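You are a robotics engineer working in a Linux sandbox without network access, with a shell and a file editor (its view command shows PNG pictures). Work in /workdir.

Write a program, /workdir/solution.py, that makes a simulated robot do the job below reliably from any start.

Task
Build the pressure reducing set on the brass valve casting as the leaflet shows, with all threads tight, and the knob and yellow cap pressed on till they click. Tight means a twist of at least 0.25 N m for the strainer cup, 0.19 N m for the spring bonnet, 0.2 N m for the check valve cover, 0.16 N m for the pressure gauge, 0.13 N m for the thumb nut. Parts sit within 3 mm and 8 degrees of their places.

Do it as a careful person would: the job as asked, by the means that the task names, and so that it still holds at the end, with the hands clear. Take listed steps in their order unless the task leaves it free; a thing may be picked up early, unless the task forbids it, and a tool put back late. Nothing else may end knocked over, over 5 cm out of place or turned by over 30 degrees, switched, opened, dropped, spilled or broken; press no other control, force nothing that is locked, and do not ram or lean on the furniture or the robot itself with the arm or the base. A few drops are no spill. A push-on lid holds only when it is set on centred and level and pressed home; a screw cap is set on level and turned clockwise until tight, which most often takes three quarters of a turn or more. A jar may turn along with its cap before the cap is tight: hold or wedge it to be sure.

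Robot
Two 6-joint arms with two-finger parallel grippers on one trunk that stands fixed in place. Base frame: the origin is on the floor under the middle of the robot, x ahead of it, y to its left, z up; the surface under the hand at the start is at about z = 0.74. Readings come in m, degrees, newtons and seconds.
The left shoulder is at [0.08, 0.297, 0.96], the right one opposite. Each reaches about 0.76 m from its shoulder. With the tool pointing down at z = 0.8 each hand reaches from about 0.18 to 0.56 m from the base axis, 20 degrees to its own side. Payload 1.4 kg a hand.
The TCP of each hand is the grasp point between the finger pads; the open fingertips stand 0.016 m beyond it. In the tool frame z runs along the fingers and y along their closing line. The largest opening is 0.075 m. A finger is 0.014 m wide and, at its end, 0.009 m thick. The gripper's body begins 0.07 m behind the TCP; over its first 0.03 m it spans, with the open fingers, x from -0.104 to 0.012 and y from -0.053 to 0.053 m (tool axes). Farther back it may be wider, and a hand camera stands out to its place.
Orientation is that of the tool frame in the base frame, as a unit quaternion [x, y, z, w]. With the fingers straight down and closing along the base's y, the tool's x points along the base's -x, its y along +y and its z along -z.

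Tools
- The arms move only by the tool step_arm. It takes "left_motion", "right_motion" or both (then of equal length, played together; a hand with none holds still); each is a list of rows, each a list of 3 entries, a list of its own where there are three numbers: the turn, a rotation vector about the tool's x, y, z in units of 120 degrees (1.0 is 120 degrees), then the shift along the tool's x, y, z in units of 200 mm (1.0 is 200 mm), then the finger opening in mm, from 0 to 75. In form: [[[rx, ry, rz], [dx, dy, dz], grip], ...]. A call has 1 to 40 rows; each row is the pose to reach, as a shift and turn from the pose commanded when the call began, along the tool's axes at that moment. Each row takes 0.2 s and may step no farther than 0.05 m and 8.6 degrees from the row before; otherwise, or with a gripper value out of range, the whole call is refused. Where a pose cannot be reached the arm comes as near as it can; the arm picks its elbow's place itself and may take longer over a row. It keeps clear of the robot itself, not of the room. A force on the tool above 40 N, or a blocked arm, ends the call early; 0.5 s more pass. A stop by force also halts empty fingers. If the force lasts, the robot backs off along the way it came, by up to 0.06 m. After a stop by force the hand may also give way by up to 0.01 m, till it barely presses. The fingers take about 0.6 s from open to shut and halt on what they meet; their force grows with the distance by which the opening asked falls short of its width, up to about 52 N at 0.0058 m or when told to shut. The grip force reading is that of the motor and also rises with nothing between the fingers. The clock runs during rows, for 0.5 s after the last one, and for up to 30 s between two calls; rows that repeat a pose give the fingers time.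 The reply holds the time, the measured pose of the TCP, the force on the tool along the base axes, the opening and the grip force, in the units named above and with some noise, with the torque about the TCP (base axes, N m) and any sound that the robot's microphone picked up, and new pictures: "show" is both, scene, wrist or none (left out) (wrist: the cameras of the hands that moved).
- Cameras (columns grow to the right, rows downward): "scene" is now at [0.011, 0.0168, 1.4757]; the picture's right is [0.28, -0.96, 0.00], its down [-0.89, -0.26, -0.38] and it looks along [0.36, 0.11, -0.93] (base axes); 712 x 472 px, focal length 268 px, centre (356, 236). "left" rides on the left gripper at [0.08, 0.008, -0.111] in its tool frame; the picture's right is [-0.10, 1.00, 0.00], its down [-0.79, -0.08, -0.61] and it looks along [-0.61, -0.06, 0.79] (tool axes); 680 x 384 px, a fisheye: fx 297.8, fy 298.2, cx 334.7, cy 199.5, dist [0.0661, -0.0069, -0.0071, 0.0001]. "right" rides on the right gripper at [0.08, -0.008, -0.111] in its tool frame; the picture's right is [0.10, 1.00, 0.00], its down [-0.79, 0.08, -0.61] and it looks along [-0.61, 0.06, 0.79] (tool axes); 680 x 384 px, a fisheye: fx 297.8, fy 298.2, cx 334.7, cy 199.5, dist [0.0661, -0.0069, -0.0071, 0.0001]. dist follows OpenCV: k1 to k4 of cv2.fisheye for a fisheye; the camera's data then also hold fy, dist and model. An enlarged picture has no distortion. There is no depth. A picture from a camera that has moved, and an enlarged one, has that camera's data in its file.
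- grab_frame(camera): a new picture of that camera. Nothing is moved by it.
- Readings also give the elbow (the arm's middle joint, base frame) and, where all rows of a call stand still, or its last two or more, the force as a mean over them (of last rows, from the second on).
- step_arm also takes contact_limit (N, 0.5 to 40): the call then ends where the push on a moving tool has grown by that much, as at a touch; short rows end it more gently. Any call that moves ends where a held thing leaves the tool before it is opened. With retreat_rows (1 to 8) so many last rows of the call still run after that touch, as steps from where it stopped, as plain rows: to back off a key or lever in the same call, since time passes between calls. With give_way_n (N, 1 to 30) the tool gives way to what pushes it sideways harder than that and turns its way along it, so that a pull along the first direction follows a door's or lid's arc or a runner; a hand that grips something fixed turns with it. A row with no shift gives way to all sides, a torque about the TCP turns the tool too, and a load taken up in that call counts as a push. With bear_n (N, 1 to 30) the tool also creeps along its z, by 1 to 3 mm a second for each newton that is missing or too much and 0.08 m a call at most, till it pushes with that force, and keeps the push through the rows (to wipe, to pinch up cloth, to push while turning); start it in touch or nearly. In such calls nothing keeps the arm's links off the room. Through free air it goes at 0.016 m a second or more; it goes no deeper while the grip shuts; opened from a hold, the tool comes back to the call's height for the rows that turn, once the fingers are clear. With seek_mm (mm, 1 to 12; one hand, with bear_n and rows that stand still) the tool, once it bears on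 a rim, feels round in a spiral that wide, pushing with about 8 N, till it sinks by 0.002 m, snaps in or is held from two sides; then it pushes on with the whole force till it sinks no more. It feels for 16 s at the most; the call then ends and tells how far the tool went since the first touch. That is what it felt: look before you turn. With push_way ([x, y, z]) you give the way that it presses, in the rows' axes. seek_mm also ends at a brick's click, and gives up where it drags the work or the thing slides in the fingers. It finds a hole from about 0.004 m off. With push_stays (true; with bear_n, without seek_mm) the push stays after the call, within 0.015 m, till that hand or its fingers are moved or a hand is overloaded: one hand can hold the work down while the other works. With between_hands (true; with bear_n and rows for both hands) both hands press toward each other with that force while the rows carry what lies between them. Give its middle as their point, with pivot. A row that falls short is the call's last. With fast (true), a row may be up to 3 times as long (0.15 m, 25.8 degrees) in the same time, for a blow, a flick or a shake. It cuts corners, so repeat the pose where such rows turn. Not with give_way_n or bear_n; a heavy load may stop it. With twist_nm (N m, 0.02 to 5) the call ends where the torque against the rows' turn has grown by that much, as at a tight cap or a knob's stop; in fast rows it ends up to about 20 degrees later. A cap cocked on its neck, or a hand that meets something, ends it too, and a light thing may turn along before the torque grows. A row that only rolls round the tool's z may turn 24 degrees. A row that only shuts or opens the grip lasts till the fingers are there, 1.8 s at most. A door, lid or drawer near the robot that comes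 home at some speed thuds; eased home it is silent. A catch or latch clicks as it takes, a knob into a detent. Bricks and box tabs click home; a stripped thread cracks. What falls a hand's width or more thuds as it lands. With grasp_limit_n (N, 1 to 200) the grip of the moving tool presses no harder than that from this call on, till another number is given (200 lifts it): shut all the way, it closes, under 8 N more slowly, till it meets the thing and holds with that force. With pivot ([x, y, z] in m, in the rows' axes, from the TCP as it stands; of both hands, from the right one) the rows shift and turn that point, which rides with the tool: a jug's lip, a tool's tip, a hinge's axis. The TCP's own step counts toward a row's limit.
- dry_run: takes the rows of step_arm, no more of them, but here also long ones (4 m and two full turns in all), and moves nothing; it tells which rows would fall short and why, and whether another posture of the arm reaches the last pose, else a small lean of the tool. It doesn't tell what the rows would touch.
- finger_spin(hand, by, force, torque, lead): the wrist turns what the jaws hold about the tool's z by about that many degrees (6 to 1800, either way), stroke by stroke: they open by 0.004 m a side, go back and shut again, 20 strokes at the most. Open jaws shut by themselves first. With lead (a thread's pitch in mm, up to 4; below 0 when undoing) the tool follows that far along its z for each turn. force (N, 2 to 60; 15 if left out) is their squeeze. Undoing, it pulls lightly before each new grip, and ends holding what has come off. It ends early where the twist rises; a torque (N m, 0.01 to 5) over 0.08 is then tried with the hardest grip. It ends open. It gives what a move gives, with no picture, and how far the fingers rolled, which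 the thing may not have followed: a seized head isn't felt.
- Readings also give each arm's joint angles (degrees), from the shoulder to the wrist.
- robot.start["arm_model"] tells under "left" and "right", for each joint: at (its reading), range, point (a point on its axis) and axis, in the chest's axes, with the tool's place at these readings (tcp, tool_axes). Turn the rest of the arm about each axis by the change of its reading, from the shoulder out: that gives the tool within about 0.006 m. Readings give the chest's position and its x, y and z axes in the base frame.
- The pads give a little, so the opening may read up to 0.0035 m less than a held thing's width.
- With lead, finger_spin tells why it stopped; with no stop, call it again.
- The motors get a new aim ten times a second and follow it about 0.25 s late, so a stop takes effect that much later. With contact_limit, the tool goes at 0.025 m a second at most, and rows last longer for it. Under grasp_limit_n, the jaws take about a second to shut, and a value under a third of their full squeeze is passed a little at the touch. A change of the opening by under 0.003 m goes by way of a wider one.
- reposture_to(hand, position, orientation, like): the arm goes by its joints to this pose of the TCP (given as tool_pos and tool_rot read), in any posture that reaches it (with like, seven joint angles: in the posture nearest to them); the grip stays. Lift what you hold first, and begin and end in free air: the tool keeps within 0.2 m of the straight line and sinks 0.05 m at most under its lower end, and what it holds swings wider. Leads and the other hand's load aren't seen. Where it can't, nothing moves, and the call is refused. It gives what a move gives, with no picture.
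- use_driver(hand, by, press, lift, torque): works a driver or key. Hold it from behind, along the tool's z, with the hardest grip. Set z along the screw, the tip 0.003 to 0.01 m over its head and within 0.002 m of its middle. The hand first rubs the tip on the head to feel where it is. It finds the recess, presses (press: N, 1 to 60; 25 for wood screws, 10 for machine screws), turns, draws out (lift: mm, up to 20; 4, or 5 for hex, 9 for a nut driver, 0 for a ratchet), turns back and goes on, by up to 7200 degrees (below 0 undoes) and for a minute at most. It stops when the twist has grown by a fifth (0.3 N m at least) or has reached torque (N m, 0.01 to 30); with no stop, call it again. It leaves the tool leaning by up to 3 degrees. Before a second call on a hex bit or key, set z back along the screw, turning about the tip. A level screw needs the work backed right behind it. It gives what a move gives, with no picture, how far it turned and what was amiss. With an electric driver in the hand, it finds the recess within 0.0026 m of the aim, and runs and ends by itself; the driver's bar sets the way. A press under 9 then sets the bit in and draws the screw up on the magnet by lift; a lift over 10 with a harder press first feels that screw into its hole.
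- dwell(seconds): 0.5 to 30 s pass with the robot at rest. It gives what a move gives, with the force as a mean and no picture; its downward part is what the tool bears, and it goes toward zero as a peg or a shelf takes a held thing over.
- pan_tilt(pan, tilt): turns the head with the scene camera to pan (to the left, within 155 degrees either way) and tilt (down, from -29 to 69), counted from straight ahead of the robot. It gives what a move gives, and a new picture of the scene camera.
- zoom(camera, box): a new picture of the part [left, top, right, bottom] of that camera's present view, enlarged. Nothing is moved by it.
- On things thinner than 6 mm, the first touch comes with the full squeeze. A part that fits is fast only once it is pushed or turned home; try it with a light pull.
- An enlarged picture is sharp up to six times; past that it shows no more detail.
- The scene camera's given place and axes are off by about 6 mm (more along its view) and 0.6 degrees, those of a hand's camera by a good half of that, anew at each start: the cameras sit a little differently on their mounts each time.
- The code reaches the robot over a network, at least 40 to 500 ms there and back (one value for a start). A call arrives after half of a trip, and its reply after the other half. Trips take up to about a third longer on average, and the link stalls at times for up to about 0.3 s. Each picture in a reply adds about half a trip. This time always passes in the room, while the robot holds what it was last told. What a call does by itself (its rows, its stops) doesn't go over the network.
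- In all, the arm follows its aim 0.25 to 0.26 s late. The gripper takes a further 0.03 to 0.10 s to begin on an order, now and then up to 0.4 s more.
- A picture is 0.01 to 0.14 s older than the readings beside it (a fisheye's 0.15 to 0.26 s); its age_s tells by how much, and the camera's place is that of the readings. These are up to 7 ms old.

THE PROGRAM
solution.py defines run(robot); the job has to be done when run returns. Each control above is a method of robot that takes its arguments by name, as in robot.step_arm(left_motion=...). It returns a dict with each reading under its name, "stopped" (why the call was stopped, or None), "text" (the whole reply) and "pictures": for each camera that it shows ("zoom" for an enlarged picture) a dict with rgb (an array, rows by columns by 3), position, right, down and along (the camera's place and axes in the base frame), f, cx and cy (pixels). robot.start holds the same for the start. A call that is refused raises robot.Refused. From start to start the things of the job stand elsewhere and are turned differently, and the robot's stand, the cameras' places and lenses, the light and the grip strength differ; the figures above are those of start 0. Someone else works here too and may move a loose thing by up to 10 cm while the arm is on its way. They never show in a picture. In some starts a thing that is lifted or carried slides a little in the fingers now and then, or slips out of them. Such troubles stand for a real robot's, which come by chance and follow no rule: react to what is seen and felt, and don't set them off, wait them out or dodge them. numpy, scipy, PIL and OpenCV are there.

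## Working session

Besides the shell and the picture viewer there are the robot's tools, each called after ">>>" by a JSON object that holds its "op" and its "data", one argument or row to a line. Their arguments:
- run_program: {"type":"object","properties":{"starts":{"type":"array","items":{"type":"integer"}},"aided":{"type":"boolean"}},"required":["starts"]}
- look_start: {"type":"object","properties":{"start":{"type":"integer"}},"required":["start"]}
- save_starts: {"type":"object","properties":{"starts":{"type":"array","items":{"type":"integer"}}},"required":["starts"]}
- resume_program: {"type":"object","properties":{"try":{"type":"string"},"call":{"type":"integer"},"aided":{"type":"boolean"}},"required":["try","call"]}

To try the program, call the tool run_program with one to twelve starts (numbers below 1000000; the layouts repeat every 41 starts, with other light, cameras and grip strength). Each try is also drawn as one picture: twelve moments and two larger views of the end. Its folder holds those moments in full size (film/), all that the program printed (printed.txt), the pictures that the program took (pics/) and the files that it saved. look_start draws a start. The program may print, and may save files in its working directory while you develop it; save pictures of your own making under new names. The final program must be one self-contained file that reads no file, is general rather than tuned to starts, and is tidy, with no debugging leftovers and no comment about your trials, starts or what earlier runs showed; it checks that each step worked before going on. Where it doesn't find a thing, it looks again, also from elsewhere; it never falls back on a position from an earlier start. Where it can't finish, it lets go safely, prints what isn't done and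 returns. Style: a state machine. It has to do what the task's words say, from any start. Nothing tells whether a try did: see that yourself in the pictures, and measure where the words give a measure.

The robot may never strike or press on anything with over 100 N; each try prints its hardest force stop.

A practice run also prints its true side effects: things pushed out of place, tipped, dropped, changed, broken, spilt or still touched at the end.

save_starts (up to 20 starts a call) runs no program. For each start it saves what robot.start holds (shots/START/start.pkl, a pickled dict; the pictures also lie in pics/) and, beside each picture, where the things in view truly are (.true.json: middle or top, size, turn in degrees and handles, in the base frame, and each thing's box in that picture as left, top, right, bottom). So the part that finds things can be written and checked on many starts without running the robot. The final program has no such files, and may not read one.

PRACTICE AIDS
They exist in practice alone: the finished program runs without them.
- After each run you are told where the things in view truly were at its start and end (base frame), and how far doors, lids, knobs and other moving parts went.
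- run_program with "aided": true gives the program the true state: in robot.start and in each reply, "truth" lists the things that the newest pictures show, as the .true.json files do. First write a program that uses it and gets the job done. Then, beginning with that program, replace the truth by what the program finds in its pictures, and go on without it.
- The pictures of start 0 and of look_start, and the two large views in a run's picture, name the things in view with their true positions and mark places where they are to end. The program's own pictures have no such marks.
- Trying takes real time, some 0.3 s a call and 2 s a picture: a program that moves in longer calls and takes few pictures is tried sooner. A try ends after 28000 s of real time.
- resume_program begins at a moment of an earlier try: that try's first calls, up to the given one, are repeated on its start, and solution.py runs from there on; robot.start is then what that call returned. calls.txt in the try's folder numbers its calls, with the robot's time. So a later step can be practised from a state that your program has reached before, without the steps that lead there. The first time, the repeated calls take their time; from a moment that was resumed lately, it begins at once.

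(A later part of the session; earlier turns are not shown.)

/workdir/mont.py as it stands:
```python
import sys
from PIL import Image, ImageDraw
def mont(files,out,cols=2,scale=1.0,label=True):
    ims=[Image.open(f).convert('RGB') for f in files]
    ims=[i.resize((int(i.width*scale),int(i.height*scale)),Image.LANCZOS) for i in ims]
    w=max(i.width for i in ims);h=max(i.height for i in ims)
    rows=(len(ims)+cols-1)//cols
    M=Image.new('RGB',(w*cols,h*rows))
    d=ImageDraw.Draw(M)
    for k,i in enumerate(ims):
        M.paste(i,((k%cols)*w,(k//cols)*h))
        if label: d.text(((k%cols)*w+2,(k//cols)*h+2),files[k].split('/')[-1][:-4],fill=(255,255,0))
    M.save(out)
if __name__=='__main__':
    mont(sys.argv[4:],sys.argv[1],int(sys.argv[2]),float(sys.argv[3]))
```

View /workdir/tmp/a.png

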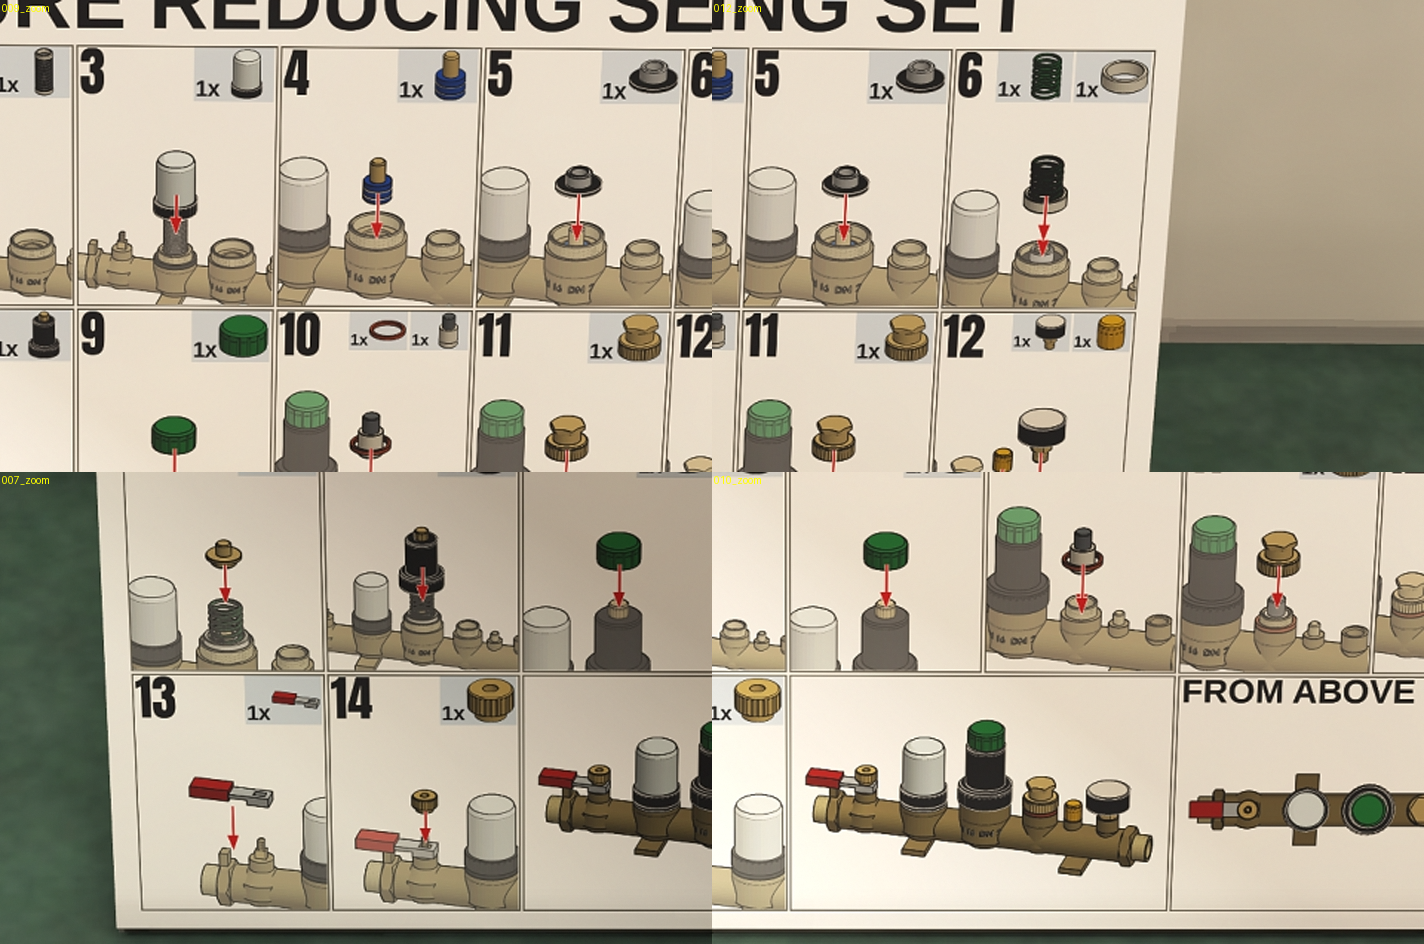

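View /workdir/tmp/b.png

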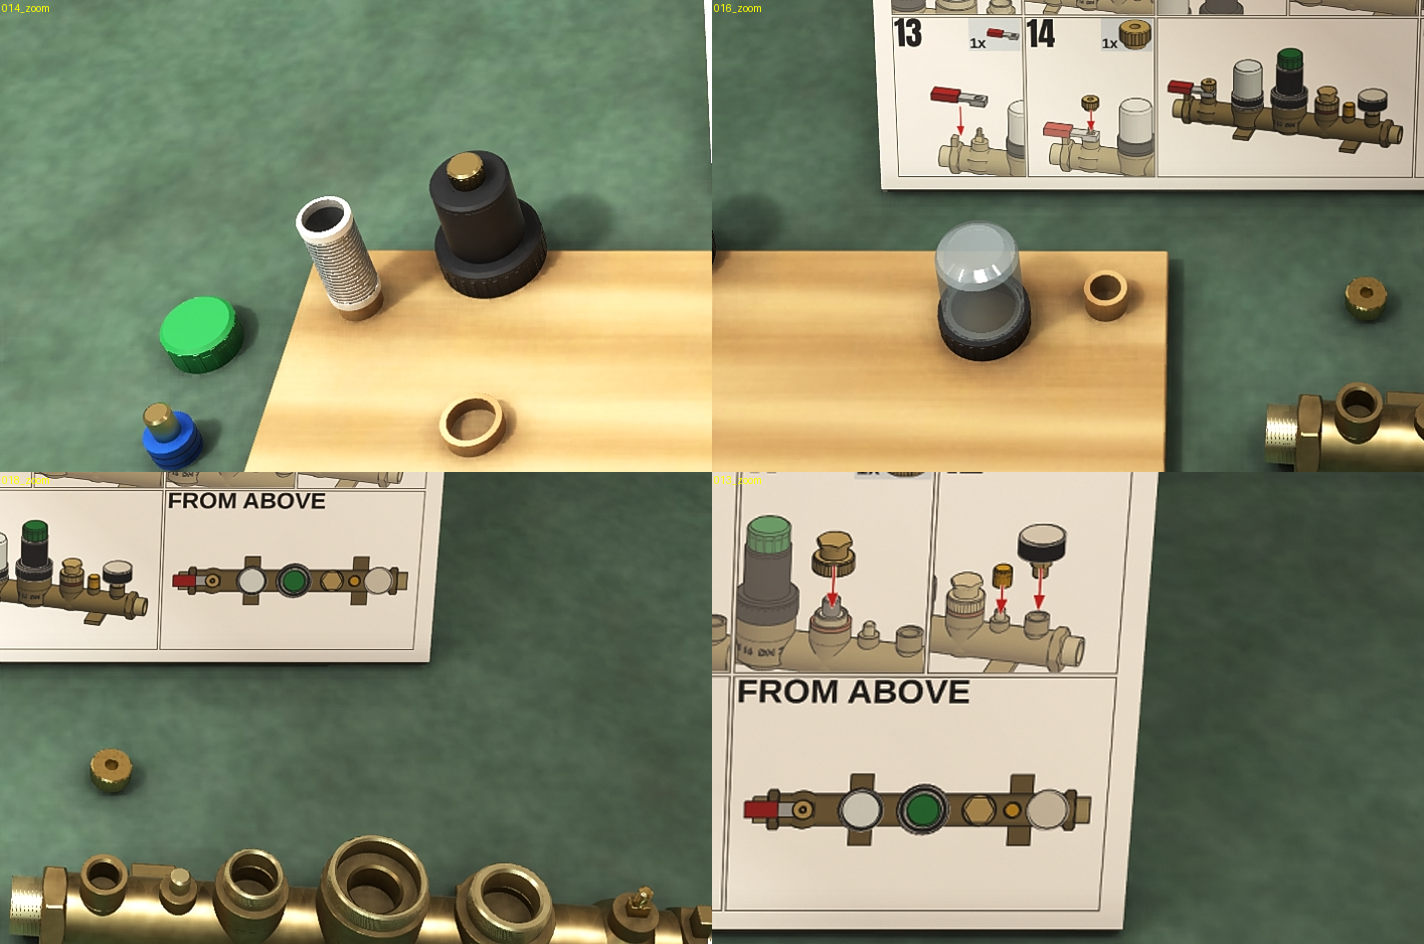

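```bash
cd /workdir; python3 -c "
import json
T={}
for s in range(20):
    t=json.load(open(f'shots/{s}/pics/000_scene.true.json'))['things']
    for o in t: T.setdefault(o['name'],{})[s]=o
for n,d in T.items():
    print(n, list(d.values())[0]['size'])
    print('   '+' | '.join(f\"{s}:{o['centre'][0]*1000:.0f},{o['centre'][1]*1000:.0f},{o['centre'][2]*1000:.0f}\"+(f\" y{o['yaw']:.0f}\" if n in('valve casting','stop lever') else '')+(f\" T{o['tilt']}\" if o['tilt'] else '') for s,o in d.items()))
"; python3 -c "
import pickle
for s in range(20):
    d=pickle.load(open(f'shots/{s}/start.pkl','rb'))
    print(s,d['left_tool_pos'],d['right_tool_pos'],d['chest position'],d['head pan, tilt'],d['pictures']['scene']['f'],d['pictures']['scene']['rgb'].shape,d['pictures']['left']['f'],d['pictures']['right']['f'])
"
```

```text
valve casting [0.325, 0.072, 0.066]
   0:373,-150,773 y-89 | 1:465,-198,773 y86 | 2:342,-320,773 y-90 | 3:264,-196,773 y-83 | 4:410,-198,773 y-86 | 5:498,-149,773 y-99 | 6:459,-191,773 y-80 | 7:486,-179,773 y95 | 8:419,-318,773 y-110 | 9:414,-242,773 y89 | 10:370,-284,773 y-91 | 11:338,-303,773 y-102 | 12:308,-238,773 y-77 | 13:508,-229,773 y72 | 14:406,-318,773 y88 | 15:537,-263,773 y71 | 16:356,-294,773 y-73 | 17:342,-141,773 y99 | 18:410,-181,773 y-92 | 19:484,-299,773 y-16
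strainer mesh [0.023, 0.023, 0.06]
   0:502,420,794 | 1:552,320,794 | 2:452,220,794 | 3:452,370,794 | 4:552,370,794 | 5:602,420,794 | 6:502,370,794 | 7:552,320,794 | 8:602,270,794 | 9:552,270,794 | 10:502,270,794 | 11:452,270,794 | 12:502,320,794 | 13:552,320,794 | 14:602,220,794 | 15:602,320,794 | 16:502,270,794 | 17:552,370,794 | 18:552,370,794 | 19:602,220,794
cup seal [0.042, 0.042, 0.004]
   0:364,420,766 | 1:414,320,766 | 2:314,220,766 | 3:314,370,766 | 4:414,370,766 | 5:464,420,766 | 6:364,370,766 | 7:414,320,766 | 8:464,270,766 | 9:414,270,766 | 10:364,270,766 | 11:314,270,766 | 12:364,320,766 | 13:414,320,766 | 14:464,220,766 | 15:464,320,766 | 16:364,270,766 | 17:414,370,766 | 18:414,370,766 | 19:464,220,766
reducer cartridge [0.022, 0.022, 0.033]
   0:572,375,757 | 1:480,389,757 | 2:357,156,771 | 3:205,257,757 | 4:624,403,757 | 5:695,356,757 | 6:344,439,757 | 7:539,201,771 | 8:684,304,757 | 9:360,78,771 | 10:271,242,770 | 11:405,107,771 | 12:435,408,757 | 13:284,127,751 T90 | 14:474,91,771 | 15:400,391,751 T90 | 16:437,236,771 | 17:467,331,770 | 18:364,111,771 | 19:664,155,757
diaphragm [0.035, 0.035, 0.014]
   0:364,350,771 | 1:414,250,771 | 2:314,150,771 | 3:314,300,771 | 4:414,300,771 | 5:464,350,771 | 6:364,300,771 | 7:414,250,771 | 8:464,200,771 | 9:414,200,771 | 10:364,200,771 | 11:314,200,771 | 12:364,250,771 | 13:414,250,771 | 14:464,150,771 | 15:464,250,771 | 16:364,200,771 | 17:414,300,771 | 18:414,300,771 | 19:464,150,771
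slip ring [0.035, 0.035, 0.011]
   0:504,103,755 T41 | 1:372,400,745 | 2:413,-79,759 | 3:523,280,745 | 4:346,33,745 | 5:609,1,745 | 6:337,31,745 | 7:577,-2,753 T28 | 8:401,-50,754 T33 | 9:604,284,745 | 10:300,328,745 | 11:359,-1,759 | 12:282,49,759 | 13:309,219,754 T32 | 14:579,-130,745 | 15:679,308,745 | 16:393,341,745 | 17:550,213,759 | 18:330,405,755 T36 | 19:587,-144,745
coil spring [0.026, 0.026, 0.04]
   0:291,212,774 | 1:339,325,774 | 2:468,-195,760 | 3:458,-102,760 | 4:453,460,760 | 5:663,410,760 | 6:251,308,760 | 7:359,-106,760 | 8:342,-23,760 | 9:300,203,760 | 10:374,1,774 | 11:240,-36,774 | 12:572,334,760 | 13:457,171,774 | 14:504,-209,760 | 15:540,279,774 | 16:497,-72,760 | 17:509,19,760 | 18:530,192,774 | 19:572,64,774
spring plate [0.027, 0.027, 0.019]
   0:467,23,749 | 1:363,13,763 | 2:194,180,749 | 3:437,122,763 | 4:293,291,749 | 5:647,330,752 T24 | 6:524,70,763 | 7:404,-42,749 | 8:592,157,763 | 9:463,25,763 | 10:496,19,763 | 11:244,273,763 | 12:525,225,763 | 13:404,-6,749 | 14:389,-3,763 | 15:333,170,749 | 16:375,124,763 | 17:293,326,749 | 18:302,138,749 | 19:526,-1,763
check valve [0.02, 0.02, 0.036]
   0:399,88,758 | 1:387,182,772 | 2:402,-199,758 | 3:181,297,750 T90 | 4:558,288,772 | 5:407,491,750 T90 | 6:583,320,758 | 7:580,-104,758 | 8:380,97,772 | 9:297,-132,758 | 10:301,78,772 | 11:357,127,772 | 12:491,-78,758 | 13:501,151,772 | 14:408,184,772 | 15:379,-97,758 | 16:442,21,772 | 17:447,118,772 | 18:504,372,772 | 19:378,-29,772
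fibre washer [0.032, 0.032, 0.004]
   0:364,210,766 | 1:414,110,766 | 2:314,10,766 | 3:314,160,766 | 4:414,160,766 | 5:464,210,766 | 6:364,160,766 | 7:414,110,766 | 8:464,60,766 | 9:414,60,766 | 10:364,60,766 | 11:314,60,766 | 12:364,110,766 | 13:414,110,766 | 14:464,10,766 | 15:464,110,766 | 16:364,60,766 | 17:414,160,766 | 18:414,160,766 | 19:464,10,766
stop lever [0.065, 0.017, 0.012]
   0:300,324,766 y-90 | 1:350,224,766 y-90 | 2:250,124,766 y-90 | 3:250,274,766 y-90 | 4:350,274,766 y-90 | 5:400,324,766 y-90 | 6:300,274,766 y-90 | 7:350,224,766 y-90 | 8:400,174,766 y-90 | 9:350,174,766 y-90 | 10:300,174,766 y-90 | 11:250,174,766 y-90 | 12:300,224,766 y-90 | 13:350,224,766 y-90 | 14:400,124,766 y-90 | 15:400,224,766 y-90 | 16:300,174,766 y-90 | 17:350,274,766 y-90 | 18:350,274,766 y-90 | 19:400,124,766 y-90
strainer cup [0.043, 0.043, 0.061]
   0:498,323,785 | 1:541,98,785 | 2:517,186,771 | 3:522,340,771 | 4:547,233,785 | 5:565,481,771 | 6:459,95,785 | 7:636,267,771 | 8:498,129,785 | 9:514,347,771 | 10:586,197,761 T93 | 11:500,330,771 | 12:394,-46,760 T93 | 13:643,310,760 T93 | 14:583,48,785 | 15:445,404,771 | 16:462,149,785 | 17:626,406,771 | 18:551,251,785 | 19:575,308,771
spring bonnet [0.05, 0.05, 0.073]
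   0:345,33,762 T99 | 1:580,261,791 | 2:399,94,791 | 3:450,203,791 | 4:449,0,762 T99 | 5:567,148,791 | 6:410,451,777 | 7:513,409,777 | 8:534,290,791 | 9:384,345,777 | 10:436,286,791 | 11:349,362,777 | 12:511,384,777 | 13:495,67,791 | 14:545,286,777 | 15:613,-22,782 T17 | 16:473,345,777 | 17:333,189,791 | 18:539,-43,777 | 19:648,276,782 T17
setting knob [0.033, 0.033, 0.018]
   0:271,457,757 T36 | 1:538,394,749 | 2:245,-148,749 | 3:301,66,763 | 4:516,432,749 | 5:466,90,749 | 6:241,-12,749 | 7:331,-18,749 | 8:520,-96,749 T180 | 9:489,-52,757 T35 | 10:360,147,763 | 11:460,-70,749 | 12:431,-115,749 | 13:493,-24,749 | 14:480,278,749 | 15:577,124,763 | 16:502,-145,749 | 17:537,116,763 | 18:564,141,763 | 19:429,-110,749
check valve cover [0.032, 0.032, 0.027]
   0:439,181,767 | 1:352,-162,753 | 2:223,-268,753 | 3:349,237,767 | 4:322,-36,753 | 5:350,207,753 | 6:258,52,759 T28 | 7:354,-229,753 | 8:603,-104,753 | 9:321,-106,755 T102 | 10:256,-46,760 T33 | 11:192,270,753 | 12:245,241,753 | 13:351,348,767 | 14:492,-160,755 T102 | 15:390,291,767 | 16:239,61,753 | 17:344,365,767 | 18:403,30,753 | 19:338,74,753
test point cap [0.016, 0.016, 0.017]
   0:518,-50,748 | 1:300,236,748 | 2:279,-221,748 | 3:211,112,748 | 4:534,-192,748 | 5:509,252,762 | 6:248,236,748 | 7:527,-39,748 T89 | 8:475,-77,748 | 9:337,-131,748 | 10:401,59,762 | 11:287,108,762 | 12:474,40,762 | 13:470,299,762 | 15:340,246,748 | 16:275,272,762 | 17:487,410,748 | 18:305,322,748
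pressure gauge [0.04, 0.04, 0.042]
   14:587,-212,761 | 19:491,-140,761
0 [0.3057, 0.2506, 0.9742] [0.2697, -0.0334, 0.9759] [0.0, 0.0, 0.9601] [16.4, 67.7] 268.2 (472, 712, 3) 297.8 297.8
1 [0.2501, 0.4781, 1.0058] [0.2659, -0.064, 0.9754] [-0.0001, -0.0001, 0.9601] [0.2, 59.9] 307.3 (472, 712, 3) 297.8 297.8
2 [0.2985, 0.4047, 0.972] [0.3258, -0.2216, 0.9742] [0.0, 0.0001, 0.9599] [-14.4, 67.4] 346.8 (472, 712, 3) 297.8 297.8
3 [0.2999, 0.2553, 0.9746] [0.2663, -0.0542, 0.9759] [-0.0001, 0.0, 0.9599] [-5.7, 67.4] 280.2 (472, 712, 3) 297.8 297.8
4 [0.2389, 0.4926, 0.9736] [0.2661, -0.0638, 0.9739] [0.0002, -0.0, 0.9599] [-5.4, 53.8] 335.7 (472, 712, 3) 297.8 297.8
5 [0.2159, 0.5075, 0.9732] [0.2708, -0.0404, 0.9748] [0.0, -0.0001, 0.9599] [13.2, 58.1] 304.4 (472, 712, 3) 297.8 297.8
6 [0.2863, 0.271, 0.9743] [0.2735, -0.0064, 0.9762] [-0.0, 0.0001, 0.9599] [7.2, 62.6] 311.3 (472, 712, 3) 297.8 297.8
7 [0.3346, 0.2051, 0.9755] [0.262, -0.0748, 0.9753] [0.0001, 0.0001, 0.9598] [3.4, 60.0] 352.7 (472, 712, 3) 297.8 297.8
8 [0.2783, 0.4412, 1.016] [0.2764, -0.1864, 1.0247] [-0.0, -0.0001, 0.9599] [-5.8, 61.6] 321.1 (472, 712, 3) 297.8 297.8
9 [0.3007, 0.1427, 0.9749] [0.3205, -0.0957, 0.9754] [0.0001, 0.0001, 0.9601] [-1.1, 60.3] 333.2 (472, 712, 3) 297.8 297.8
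10 [0.2746, 0.4448, 0.9726] [0.2965, -0.1534, 0.9748] [-0.0002, 0.0, 0.9601] [-7.5, 62.8] 352.9 (472, 712, 3) 297.8 297.8
11 [0.2708, 0.1942, 1.0236] [0.2613, -0.0752, 0.975] [0.0, 0.0, 0.9598] [-6.8, 64.5] 282.3 (472, 712, 3) 297.8 297.8
12 [0.3016, 0.1394, 0.9755] [0.3346, -0.2078, 0.9748] [0.0002, 0.0001, 0.9598] [-3.9, 63.8] 284.1 (472, 712, 3) 297.8 297.8
13 [0.2631, 0.4669, 0.9945] [0.31, -0.1226, 0.9751] [0.0, -0.0001, 0.96] [-5.9, 61.8] 296.1 (472, 712, 3) 297.8 297.8
14 [0.2762, 0.4434, 1.0219] [0.2988, -0.1484, 0.9755] [-0.0, 0.0001, 0.9601] [-5.7, 53.7] 270.4 (472, 712, 3) 297.8 297.8
15 [0.2826, 0.4324, 0.9728] [0.2977, -0.1496, 0.9753] [0.0001, 0.0001, 0.9601] [0.3, 57.5] 298.1 (472, 712, 3) 297.8 297.8
16 [0.2954, 0.154, 0.9755] [0.3072, -0.13, 0.9756] [0.0001, -0.0001, 0.9601] [-10.4, 64.7] 344.0 (472, 712, 3) 297.8 297.8
17 [0.249, 0.4811, 1.002] [0.3103, -0.1302, 0.9768] [-0.0, -0.0001, 0.9599] [9.3, 61.2] 310.5 (472, 712, 3) 297.8 297.8
18 [0.2418, 0.4921, 0.9727] [0.2597, -0.0882, 1.0157] [-0.0003, 0.0, 0.9599] [1.8, 55.4] 280.2 (472, 712, 3) 297.8 297.8
19 [0.2806, 0.4398, 0.9731] [0.2949, -0.1563, 0.9756] [-0.0001, 0.0001, 0.9601] [-1.4, 51.0] 272.9 (472, 712, 3) 297.8 297.8
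```

```bash
cd /workdir; cat > solution.py <<'EOF'
import numpy as np, pickle, time, os
def proj(p,X):
    d=np.array(X)-p['position']; z=d@p['along']
    return np.array([p['cx']+p['f']*(d@p['right'])/z, p['cy']+p['f']*(d@p['down'])/z])
def run(robot):
    out=[]
    r=robot.reposture_to(hand='right',position=[0.1,-0.6,1.0],orientation=[0,1,0,0])
    r=robot.reposture_to(hand='left',position=[0.1,0.62,1.0],orientation=[0,1,0,0])
    r=robot.pan_tilt(pan=0,tilt=62)
    p=r['pictures']['scene']; out.append((p,r.get('truth')))
    w=p['f']*0.40; h=w*472/712
    for x in (0.25,0.43,0.62):
        for y in (0.40,0.14,-0.12,-0.38):
            u,v=proj(p,[x,y,0.76])
            r=robot.zoom(camera='scene',box=[u-w/2,v-h/2,u+w/2,v+h/2])
            out.append((r['pictures']['zoom'],r.get('truth')))
    print([ len(t) if t else None for p,t in out])
    pickle.dump([({k:v for k,v in p.items() if k!='rgb'},t) for p,t in out],open('survey.pkl','wb'))
    print(os.getcwd())
EOF
```

```text
(no output)
```

>>> {"op": "run_program", "data": {
  "starts": [0,13],
  "aided": true
}}

```text
start 0: the program ran to its end; ended at 12 s after 15 calls; force stops 0; side effects: none; picture: runs/004_start0/film.png
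truly, at the start (base frame, m): valve casting middle [0.373, -0.15, 0.773], turned -89.0 degrees; strainer mesh middle [0.502, 0.42, 0.794], turned -90.0 degrees; cup seal middle [0.364, 0.42, 0.766], turned -90.0 degrees; reducer cartridge middle [0.572, 0.375, 0.757], turned 80.0 degrees; diaphragm middle [0.364, 0.35, 0.771], turned -90.0 degrees; slip ring middle [0.504, 0.103, 0.755], turned 13.0 degrees; coil spring middle [0.291, 0.212, 0.774], turned 128.0 degrees; spring plate middle [0.467, 0.023, 0.749], turned 79.0 degrees; check valve middle [0.399, 0.088, 0.758], turned 154.0 degrees; fibre washer middle [0.364, 0.21, 0.766], turned -90.0 degrees; stop lever middle [0.3, 0.324, 0.766], turned -90.0 degrees; strainer cup middle [0.498, 0.323, 0.785], turned 14.0 degrees; spring bonnet middle [0.345, 0.033, 0.762], turned -18.0 degrees; setting knob middle [0.271, 0.457, 0.757], turned 42.0 degrees; check valve cover middle [0.439, 0.181, 0.767], turned 100.0 degrees; test point cap middle [0.518, -0.05, 0.748], turned -39.0 degrees
truly, at the end (base frame, m): valve casting middle [0.373, -0.15, 0.773], turned -89.0 degrees; strainer mesh middle [0.502, 0.42, 0.794], turned -90.0 degrees; cup seal middle [0.364, 0.42, 0.766], turned -90.0 degrees; reducer cartridge middle [0.572, 0.375, 0.757], turned 80.0 degrees; diaphragm middle [0.364, 0.35, 0.771], turned -90.0 degrees; slip ring middle [0.504, 0.103, 0.755], turned 13.0 degrees; coil spring middle [0.291, 0.212, 0.774], turned 128.0 degrees; spring plate middle [0.467, 0.023, 0.749], turned 79.0 degrees; check valve middle [0.399, 0.088, 0.758], turned 154.0 degrees; fibre washer middle [0.364, 0.21, 0.766], turned -90.0 degrees; stop lever middle [0.3, 0.324, 0.766], turned -90.0 degrees; strainer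 cup middle [0.498, 0.323, 0.785], turned 14.0 degrees; spring bonnet middle [0.345, 0.033, 0.762], turned -18.0 degrees; setting knob middle [0.271, 0.457, 0.757], turned 42.0 degrees; check valve cover middle [0.439, 0.181, 0.767], turned 100.0 degrees; test point cap middle [0.518, -0.05, 0.748], turned -39.0 degrees
[16, 16, 16, 16, 16, 16, 16, 16, 16, 16, 16, 16, 16]
/workdir/runs/004_start0

start 13: the program ran to its end; ended at 8 s after 15 calls; force stops 0; side effects: none; picture: runs/004_start13/film.png
truly, at the start (base frame, m): valve casting middle [0.508, -0.229, 0.773], turned 72.0 degrees; strainer mesh middle [0.552, 0.32, 0.794], turned -90.0 degrees; cup seal middle [0.414, 0.32, 0.766], turned -90.0 degrees; reducer cartridge middle [0.284, 0.127, 0.751], turned 90.0 degrees; diaphragm middle [0.414, 0.25, 0.771], turned -90.0 degrees; slip ring middle [0.309, 0.219, 0.754], turned 90.0 degrees; coil spring middle [0.457, 0.171, 0.774], turned -68.0 degrees; spring plate middle [0.404, -0.006, 0.749], turned 27.0 degrees; check valve middle [0.501, 0.151, 0.772], turned 5.0 degrees; fibre washer middle [0.414, 0.11, 0.766], turned -90.0 degrees; stop lever middle [0.35, 0.224, 0.766], turned -90.0 degrees; strainer cup middle [0.643, 0.31, 0.76], turned 88.0 degrees; spring bonnet middle [0.495, 0.067, 0.791], turned 99.0 degrees; setting knob middle [0.493, -0.024, 0.749], turned -88.0 degrees; check valve cover middle [0.351, 0.348, 0.767], turned 69.0 degrees; test point cap middle [0.47, 0.299, 0.762], turned -152.0 degrees
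truly, at the end (base frame, m): valve casting middle [0.508, -0.229, 0.773], turned 72.0 degrees; strainer mesh middle [0.552, 0.32, 0.794], turned -90.0 degrees; cup seal middle [0.414, 0.32, 0.766], turned -90.0 degrees; reducer cartridge middle [0.284, 0.127, 0.751], turned 90.0 degrees; diaphragm middle [0.414, 0.25, 0.771], turned -90.0 degrees; slip ring middle [0.309, 0.219, 0.754], turned 90.0 degrees; coil spring middle [0.457, 0.171, 0.774], turned -68.0 degrees; spring plate middle [0.404, -0.006, 0.749], turned 27.0 degrees; check valve middle [0.501, 0.151, 0.772], turned 5.0 degrees; fibre washer middle [0.414, 0.11, 0.766], turned -90.0 degrees; stop lever middle [0.35, 0.224, 0.766], turned -90.0 degrees; strainer cup middle [0.643, 0.31, 0.76], turned 88.0 degrees; spring bonnet middle [0.495, 0.067, 0.791], turned 99.0 degrees; setting knob middle [0.493, -0.024, 0.749], turned -88.0 degrees; check valve cover middle [0.351, 0.348, 0.767], turned 69.0 degrees; test point cap middle [0.47, 0.299, 0.762], turned -152.0 degrees
[16, 16, 16, 16, 16, 16, 16, 16, 16, 16, 16, 16, 16]
/workdir/runs/004_start13
```

```bash
cd /workdir; ls runs runs/*start13
```

```text
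runs:
002_start1
003_start1
004_start0
004_start13

runs/004_start13:
calls.txt
film
film.png
pics
printed.txt
solution.py
survey.pkl
```

```bash
cd /workdir; P=runs/004_start0/pics; python3 mont.py tmp/a.png 3 0.9 $P/012_zoom.png $P/013_zoom.png $P/014_zoom.png $P/008_zoom.png $P/009_zoom.png $P/010_zoom.png $P/004_zoom.png $P/005_zoom.png $P/006_zoom.png; P=runs/004_start13/pics; python3 mont.py tmp/b.png 3 0.9 $P/012_zoom.png $P/013_zoom.png $P/014_zoom.png $P/008_zoom.png $P/009_zoom.png $P/010_zoom.png $P/004_zoom.png $P/005_zoom.png $P/006_zoom.png; python3 -c "
import pickle
for p,t in pickle.load(open('runs/004_start13/survey.pkl','rb'))[:3]: print(p,[o['name'] for o in t], t[0])
"
```

```text
{'position': array([0.021 , 0.    , 1.4822]), 'right': array([ 8.e-04, -1.e+00,  0.e+00]), 'down': array([-8.829e-01, -7.000e-04, -4.695e-01]), 'along': array([ 4.695e-01,  4.000e-04, -8.829e-01]), 'f': 296.1, 'cx': 356.0, 'cy': 236.0, 'age_s': 0.049} ['valve casting', 'strainer mesh', 'cup seal', 'reducer cartridge', 'diaphragm', 'slip ring', 'coil spring', 'spring plate', 'check valve', 'fibre washer', 'stop lever', 'strainer cup', 'spring bonnet', 'setting knob', 'check valve cover', 'test point cap'] {'name': 'valve casting', 'centre': [0.508, -0.229, 0.773], 'size': [0.325, 0.072, 0.066], 'yaw': 72.0, 'tilt': 0, 'foot_top_z': [0.74, 0.806]}
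{'position': array([0.0211, 0.    , 1.4822]), 'right': array([ 8.e-04, -1.e+00,  0.e+00]), 'down': array([-8.829e-01, -7.000e-04, -4.695e-01]), 'along': array([ 4.695e-01,  4.000e-04, -8.829e-01]), 'f': 1778.9, 'cx': 1310.4, 'cy': -90.0, 'age_s': 0.052} ['valve casting', 'strainer mesh', 'cup seal', 'reducer cartridge', 'diaphragm', 'slip ring', 'coil spring', 'spring plate', 'check valve', 'fibre washer', 'stop lever', 'strainer cup', 'spring bonnet', 'setting knob', 'check valve cover', 'test point cap'] {'name': 'valve casting', 'centre': [0.508, -0.229, 0.773], 'size': [0.325, 0.072, 0.066], 'yaw': 72.0, 'tilt': 0, 'foot_top_z': [0.74, 0.806]}
{'position': array([0.0211, 0.    , 1.4822]), 'right': array([ 8.e-04, -1.e+00,  0.e+00]), 'down': array([-8.829e-01, -7.000e-04, -4.695e-01]), 'along': array([ 4.695e-01,  4.000e-04, -8.829e-01]), 'f': 1778.9, 'cx': 689.8, 'cy': -90.6, 'age_s': 0.022} ['valve casting', 'strainer mesh', 'cup seal', 'reducer cartridge', 'diaphragm', 'slip ring', 'coil spring', 'spring plate', 'check valve', 'fibre washer', 'stop lever', 'strainer cup', 'spring bonnet', 'setting knob', 'check valve cover', 'test point cap'] {'name': 'valve casting', 'centre': [0.508, -0.229, 0.773], 'size': [0.325, 0.072, 0.066], 'yaw': 72.0, 'tilt': 0, 'foot_top_z': [0.74, 0.806]}
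```

View /workdir/tmp/a.png

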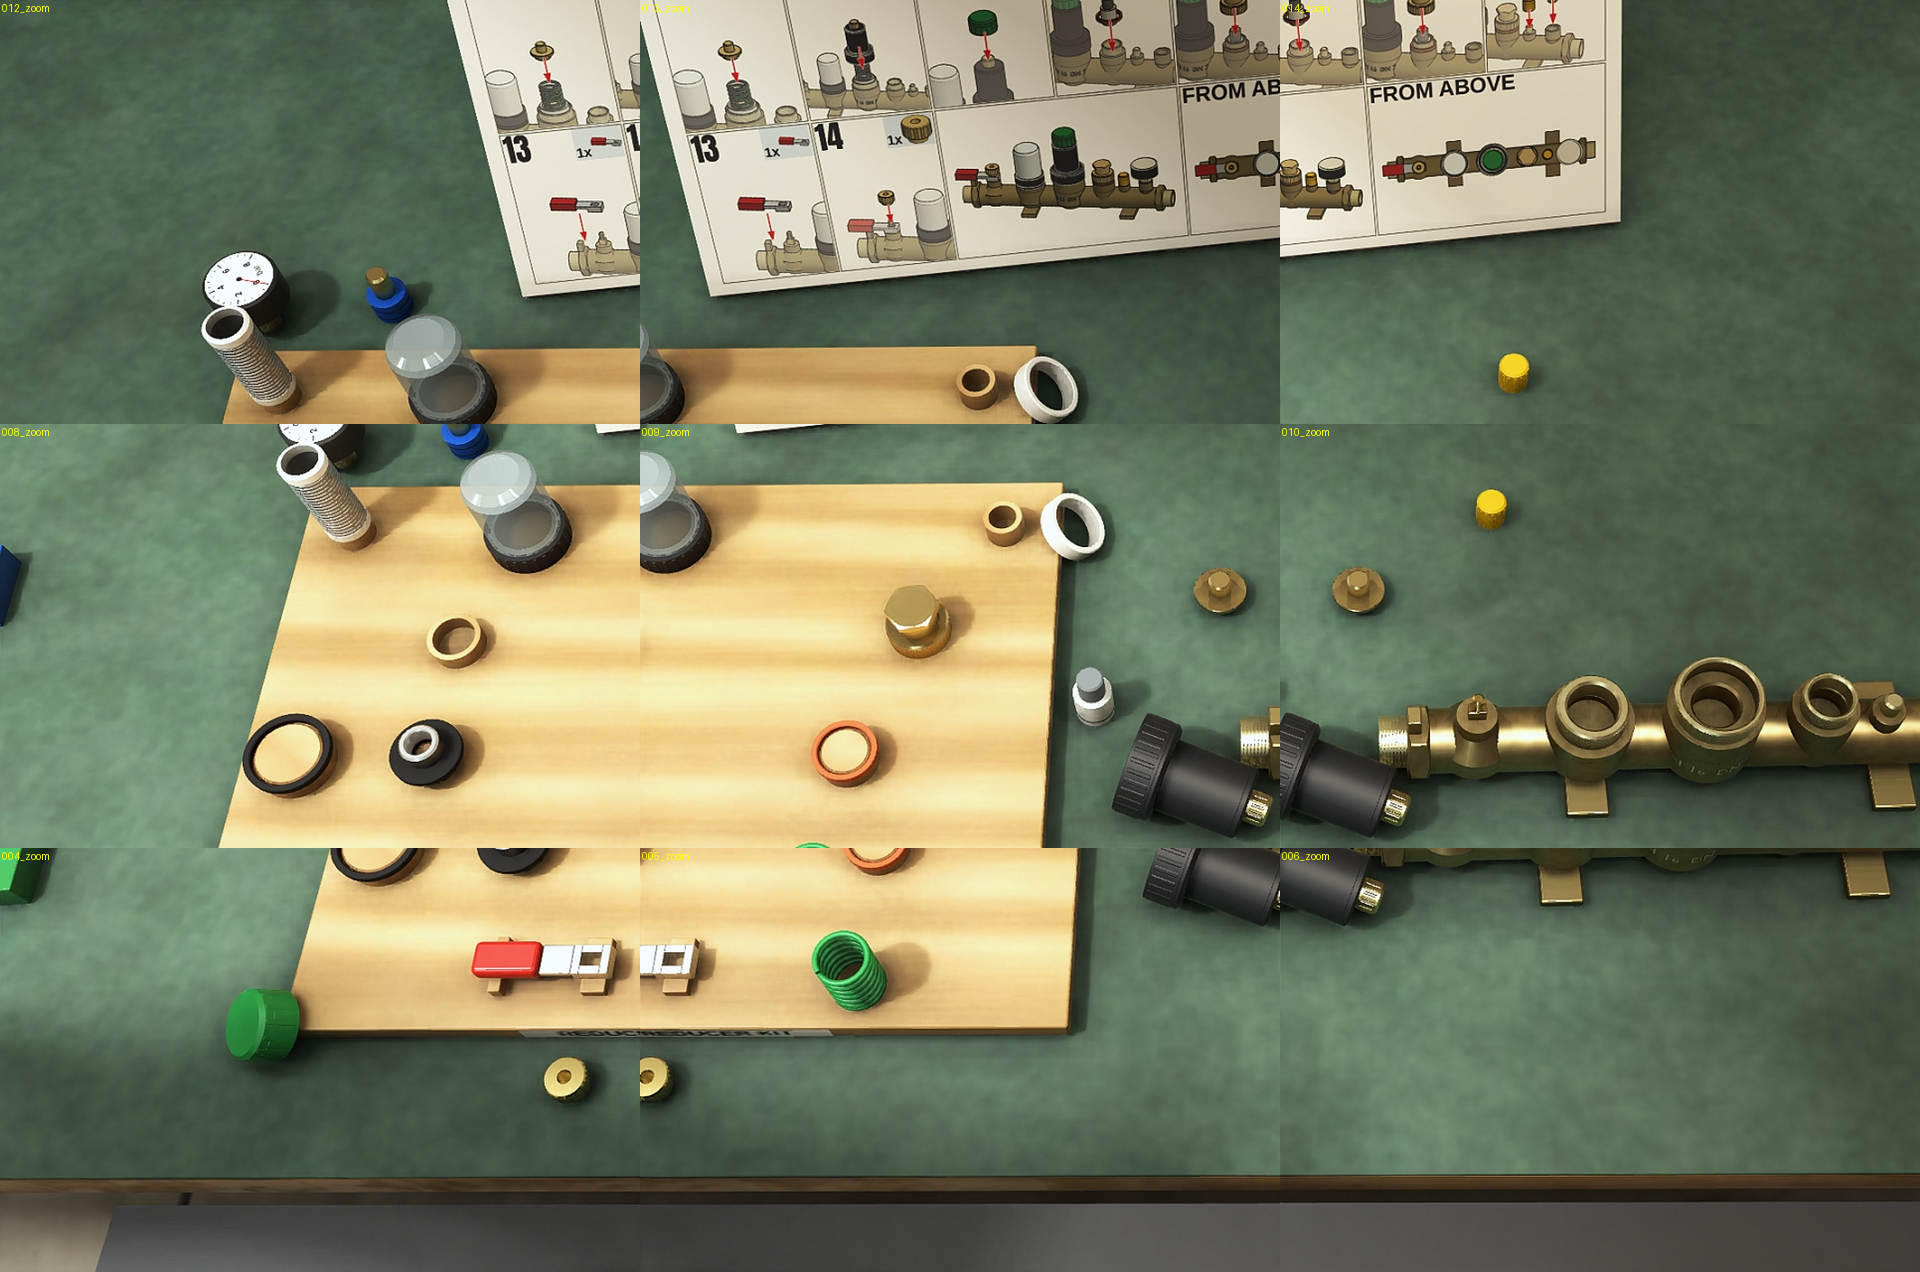

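View /workdir/tmp/b.png

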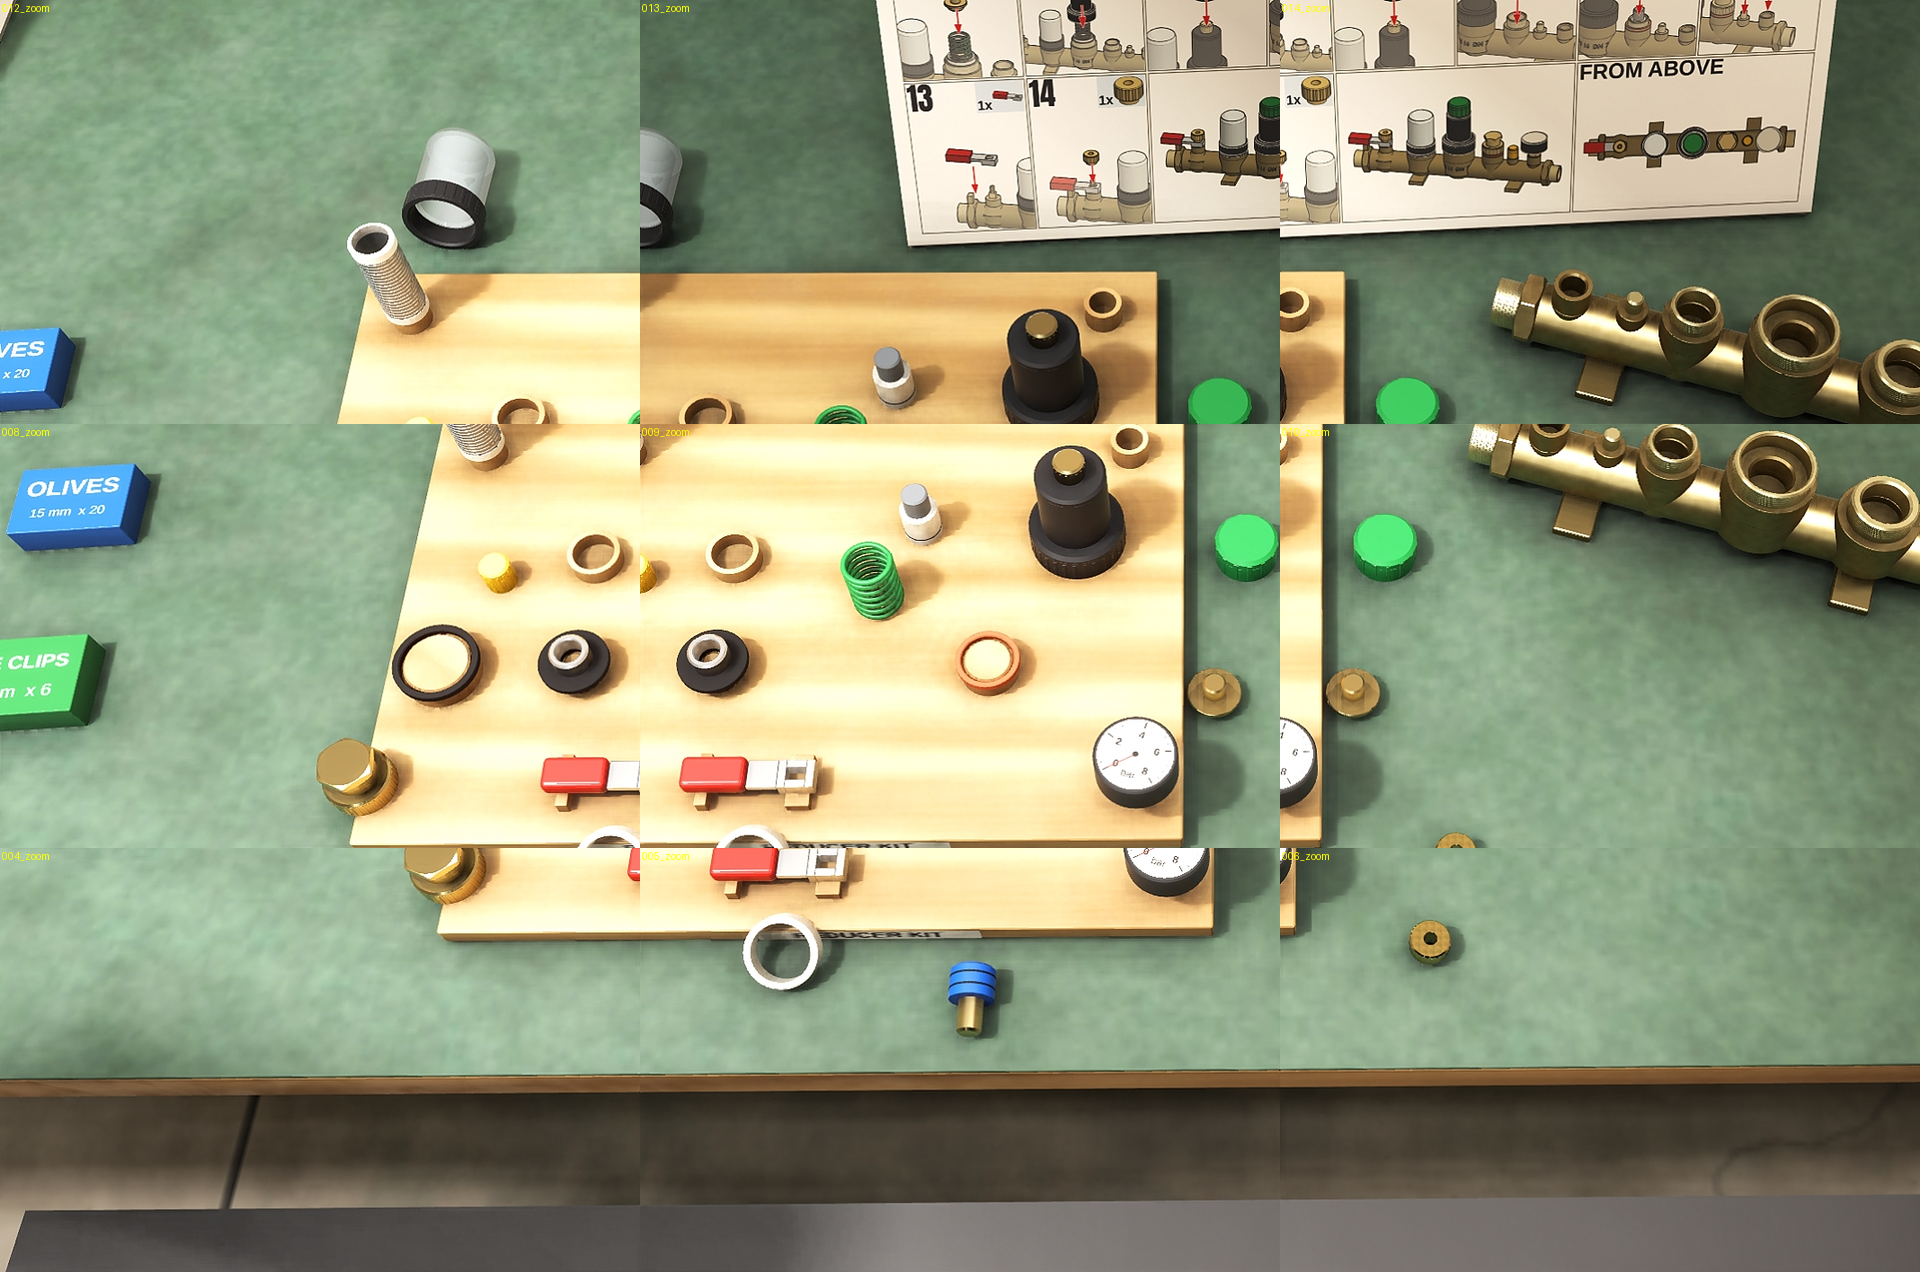

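```bash
cd /workdir; mkdir -p dev; cat > dev/base0.py <<'EOF'
import numpy as np, pickle, time, os
from scipy.spatial.transform import Rotation as Rot
np.set_printoptions(precision=2,suppress=True,linewidth=200)
def proj(p,X):
    d=np.array(X)-p['position']; z=d@p['along']
    return np.array([p['cx']+p['f']*(d@p['right'])/z, p['cy']+p['f']*(d@p['down'])/z])
DOWN=np.diag([-1.,1,-1])
def Rz(a): return Rot.from_euler('z',a,degrees=True).as_matrix()
class B:
    def __init__(s,robot):
        s.robot=robot; s.r=robot.start; s.log=[]; s.grip={'left':75,'right':75}
    def call(s,name,**k):
        r=getattr(s.robot,name)(**k)
        if 'left_tool_pos' in r: s.r=r
        s.log.append((name,k,{a:(b if a!='pictures' else {c:{x:y for x,y in p.items() if x!='rgb'} for c,p in b.items()}) for a,b in r.items()}))
        return r
    def pose(s,h): return np.array(s.r[h+'_tool_pos']),Rot.from_quat(s.r[h+'_tool_rot']).as_matrix()
    def rel(s,h,dp,dr=(0,0,0),step=0.03,hold=0,grip=None,**k):
        dp=np.array(dp,float);dr=np.array(dr,float)
        if grip is not None: s.grip[h]=grip
        n=int(max(1,np.ceil(np.linalg.norm(dp)/step),np.ceil(np.degrees(np.linalg.norm(dr))/8)))
        rows=[[list(np.degrees(dr)*f/120),list(dp*f/0.2),s.grip[h]] for f in [(i+1)/n for i in range(n)]+[1]*hold]
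        return s.call('step_arm',**{h+'_motion':rows},**k)
    def goto(s,h,p,R,it=1,**k):
        for i in range(it):
            p0,R0=s.pose(h)
            r=s.rel(h,R0.T@(np.array(p)-p0),Rot.from_matrix(R0.T@R).as_rotvec(),**k)
        return r
    def err(s,h,p,R):
        p0,R0=s.pose(h); return (p0-p)*1000,np.degrees(Rot.from_matrix(R0@R.T).as_rotvec())
    def survey(s):
        s.call('reposture_to',hand='right',position=[0.1,-0.6,1.0],orientation=[0,1,0,0])
        s.call('reposture_to',hand='left',position=[0.1,0.62,1.0],orientation=[0,1,0,0])
        p=s.call('pan_tilt',pan=0,tilt=62)['pictures']['scene']
        w=p['f']*0.40; h=w*472/712
        for x in (0.25,0.43,0.62):
            for y in (0.40,0.14,-0.12,-0.38):
                u,v=proj(p,[x,y,0.76])
                s.call('zoom',camera='scene',box=[u-w/2,v-h/2,u+w/2,v+h/2])
    def save(s): pickle.dump((s.robot.start.get('arm_model'),s.log),open('log.pkl','wb'))
EOF
cat dev/base0.py > solution.py; cat >> solution.py <<'EOF'
def run(robot):
    b=B(robot); b.survey(); h='right'
    p=np.array([0.35,-0.25,0.90])
    b.call('reposture_to',hand=h,position=list(p),orientation=[0,1,0,0])
    print('repost',b.err(h,p,DOWN))
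    for i in range(4):
        r=b.goto(h,p,DOWN); print('it',b.err(h,p,DOWN),r['right_contact_force'])
    print(r['text'])
    for ax in range(3):
        for sg in (1,1,1,1,1,1,-1,-1,-1,-1,-1,-1):
            d=np.zeros(3);d[ax]=sg*0.001
            r=b.rel(h,DOWN@d); print(ax,sg,*b.err(h,p,DOWN),r['right_contact_force'],r['t'])
    r=b.call('dwell',seconds=2); print(*b.err(h,p,DOWN))
    for (x,y,z,yaw) in [(0.35,-0.25,0.9,0),(0.35,-0.25,0.9,45),(0.35,-0.25,0.9,90),(0.35,-0.25,0.9,0),(0.35,-0.25,0.9,-45),(0.35,-0.25,0.9,-90),(0.35,-0.25,0.9,0),(0.25,-0.25,0.9,0),(0.47,-0.25,0.9,0),(0.35,-0.25,0.9,0),(0.35,-0.25,0.84,0),(0.35,-0.25,0.98,0),(0.35,-0.05,0.9,0),(0.3,0.05,0.9,50),(0.35,-0.25,0.9,0),(0.35,-0.4,0.9,0),(0.35,-0.25,0.9,0)]:
        p=np.array([x,y,z]);R=Rz(yaw)@DOWN
        b.goto(h,p,R); e=b.err(h,p,R); b.goto(h,p,R,hold=1)
        b.call('grab_frame',camera=h); print(x,y,z,yaw,*e,*b.err(h,p,R),b.r['right_contact_force'])
    b.call('reposture_to',hand='right',position=[0.1,-0.6,1.0],orientation=[0,1,0,0])
    h='left'
    for (x,y,z,yaw) in [(0.35,0.25,0.9,0),(0.35,0.25,0.9,60),(0.35,0.25,0.9,0),(0.35,0.25,0.9,-60),(0.25,0.25,0.9,0),(0.47,0.25,0.9,0),(0.35,0.05,0.9,-40),(0.35,0.4,0.9,0)]:
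        p=np.array([x,y,z]);R=Rz(yaw)@DOWN
        b.goto(h,p,R); e=b.err(h,p,R); b.goto(h,p,R,hold=1)
        b.call('grab_frame',camera=h); print(x,y,z,yaw,*e,*b.err(h,p,R))
    b.save()
EOF
```

```text
(no output)
```

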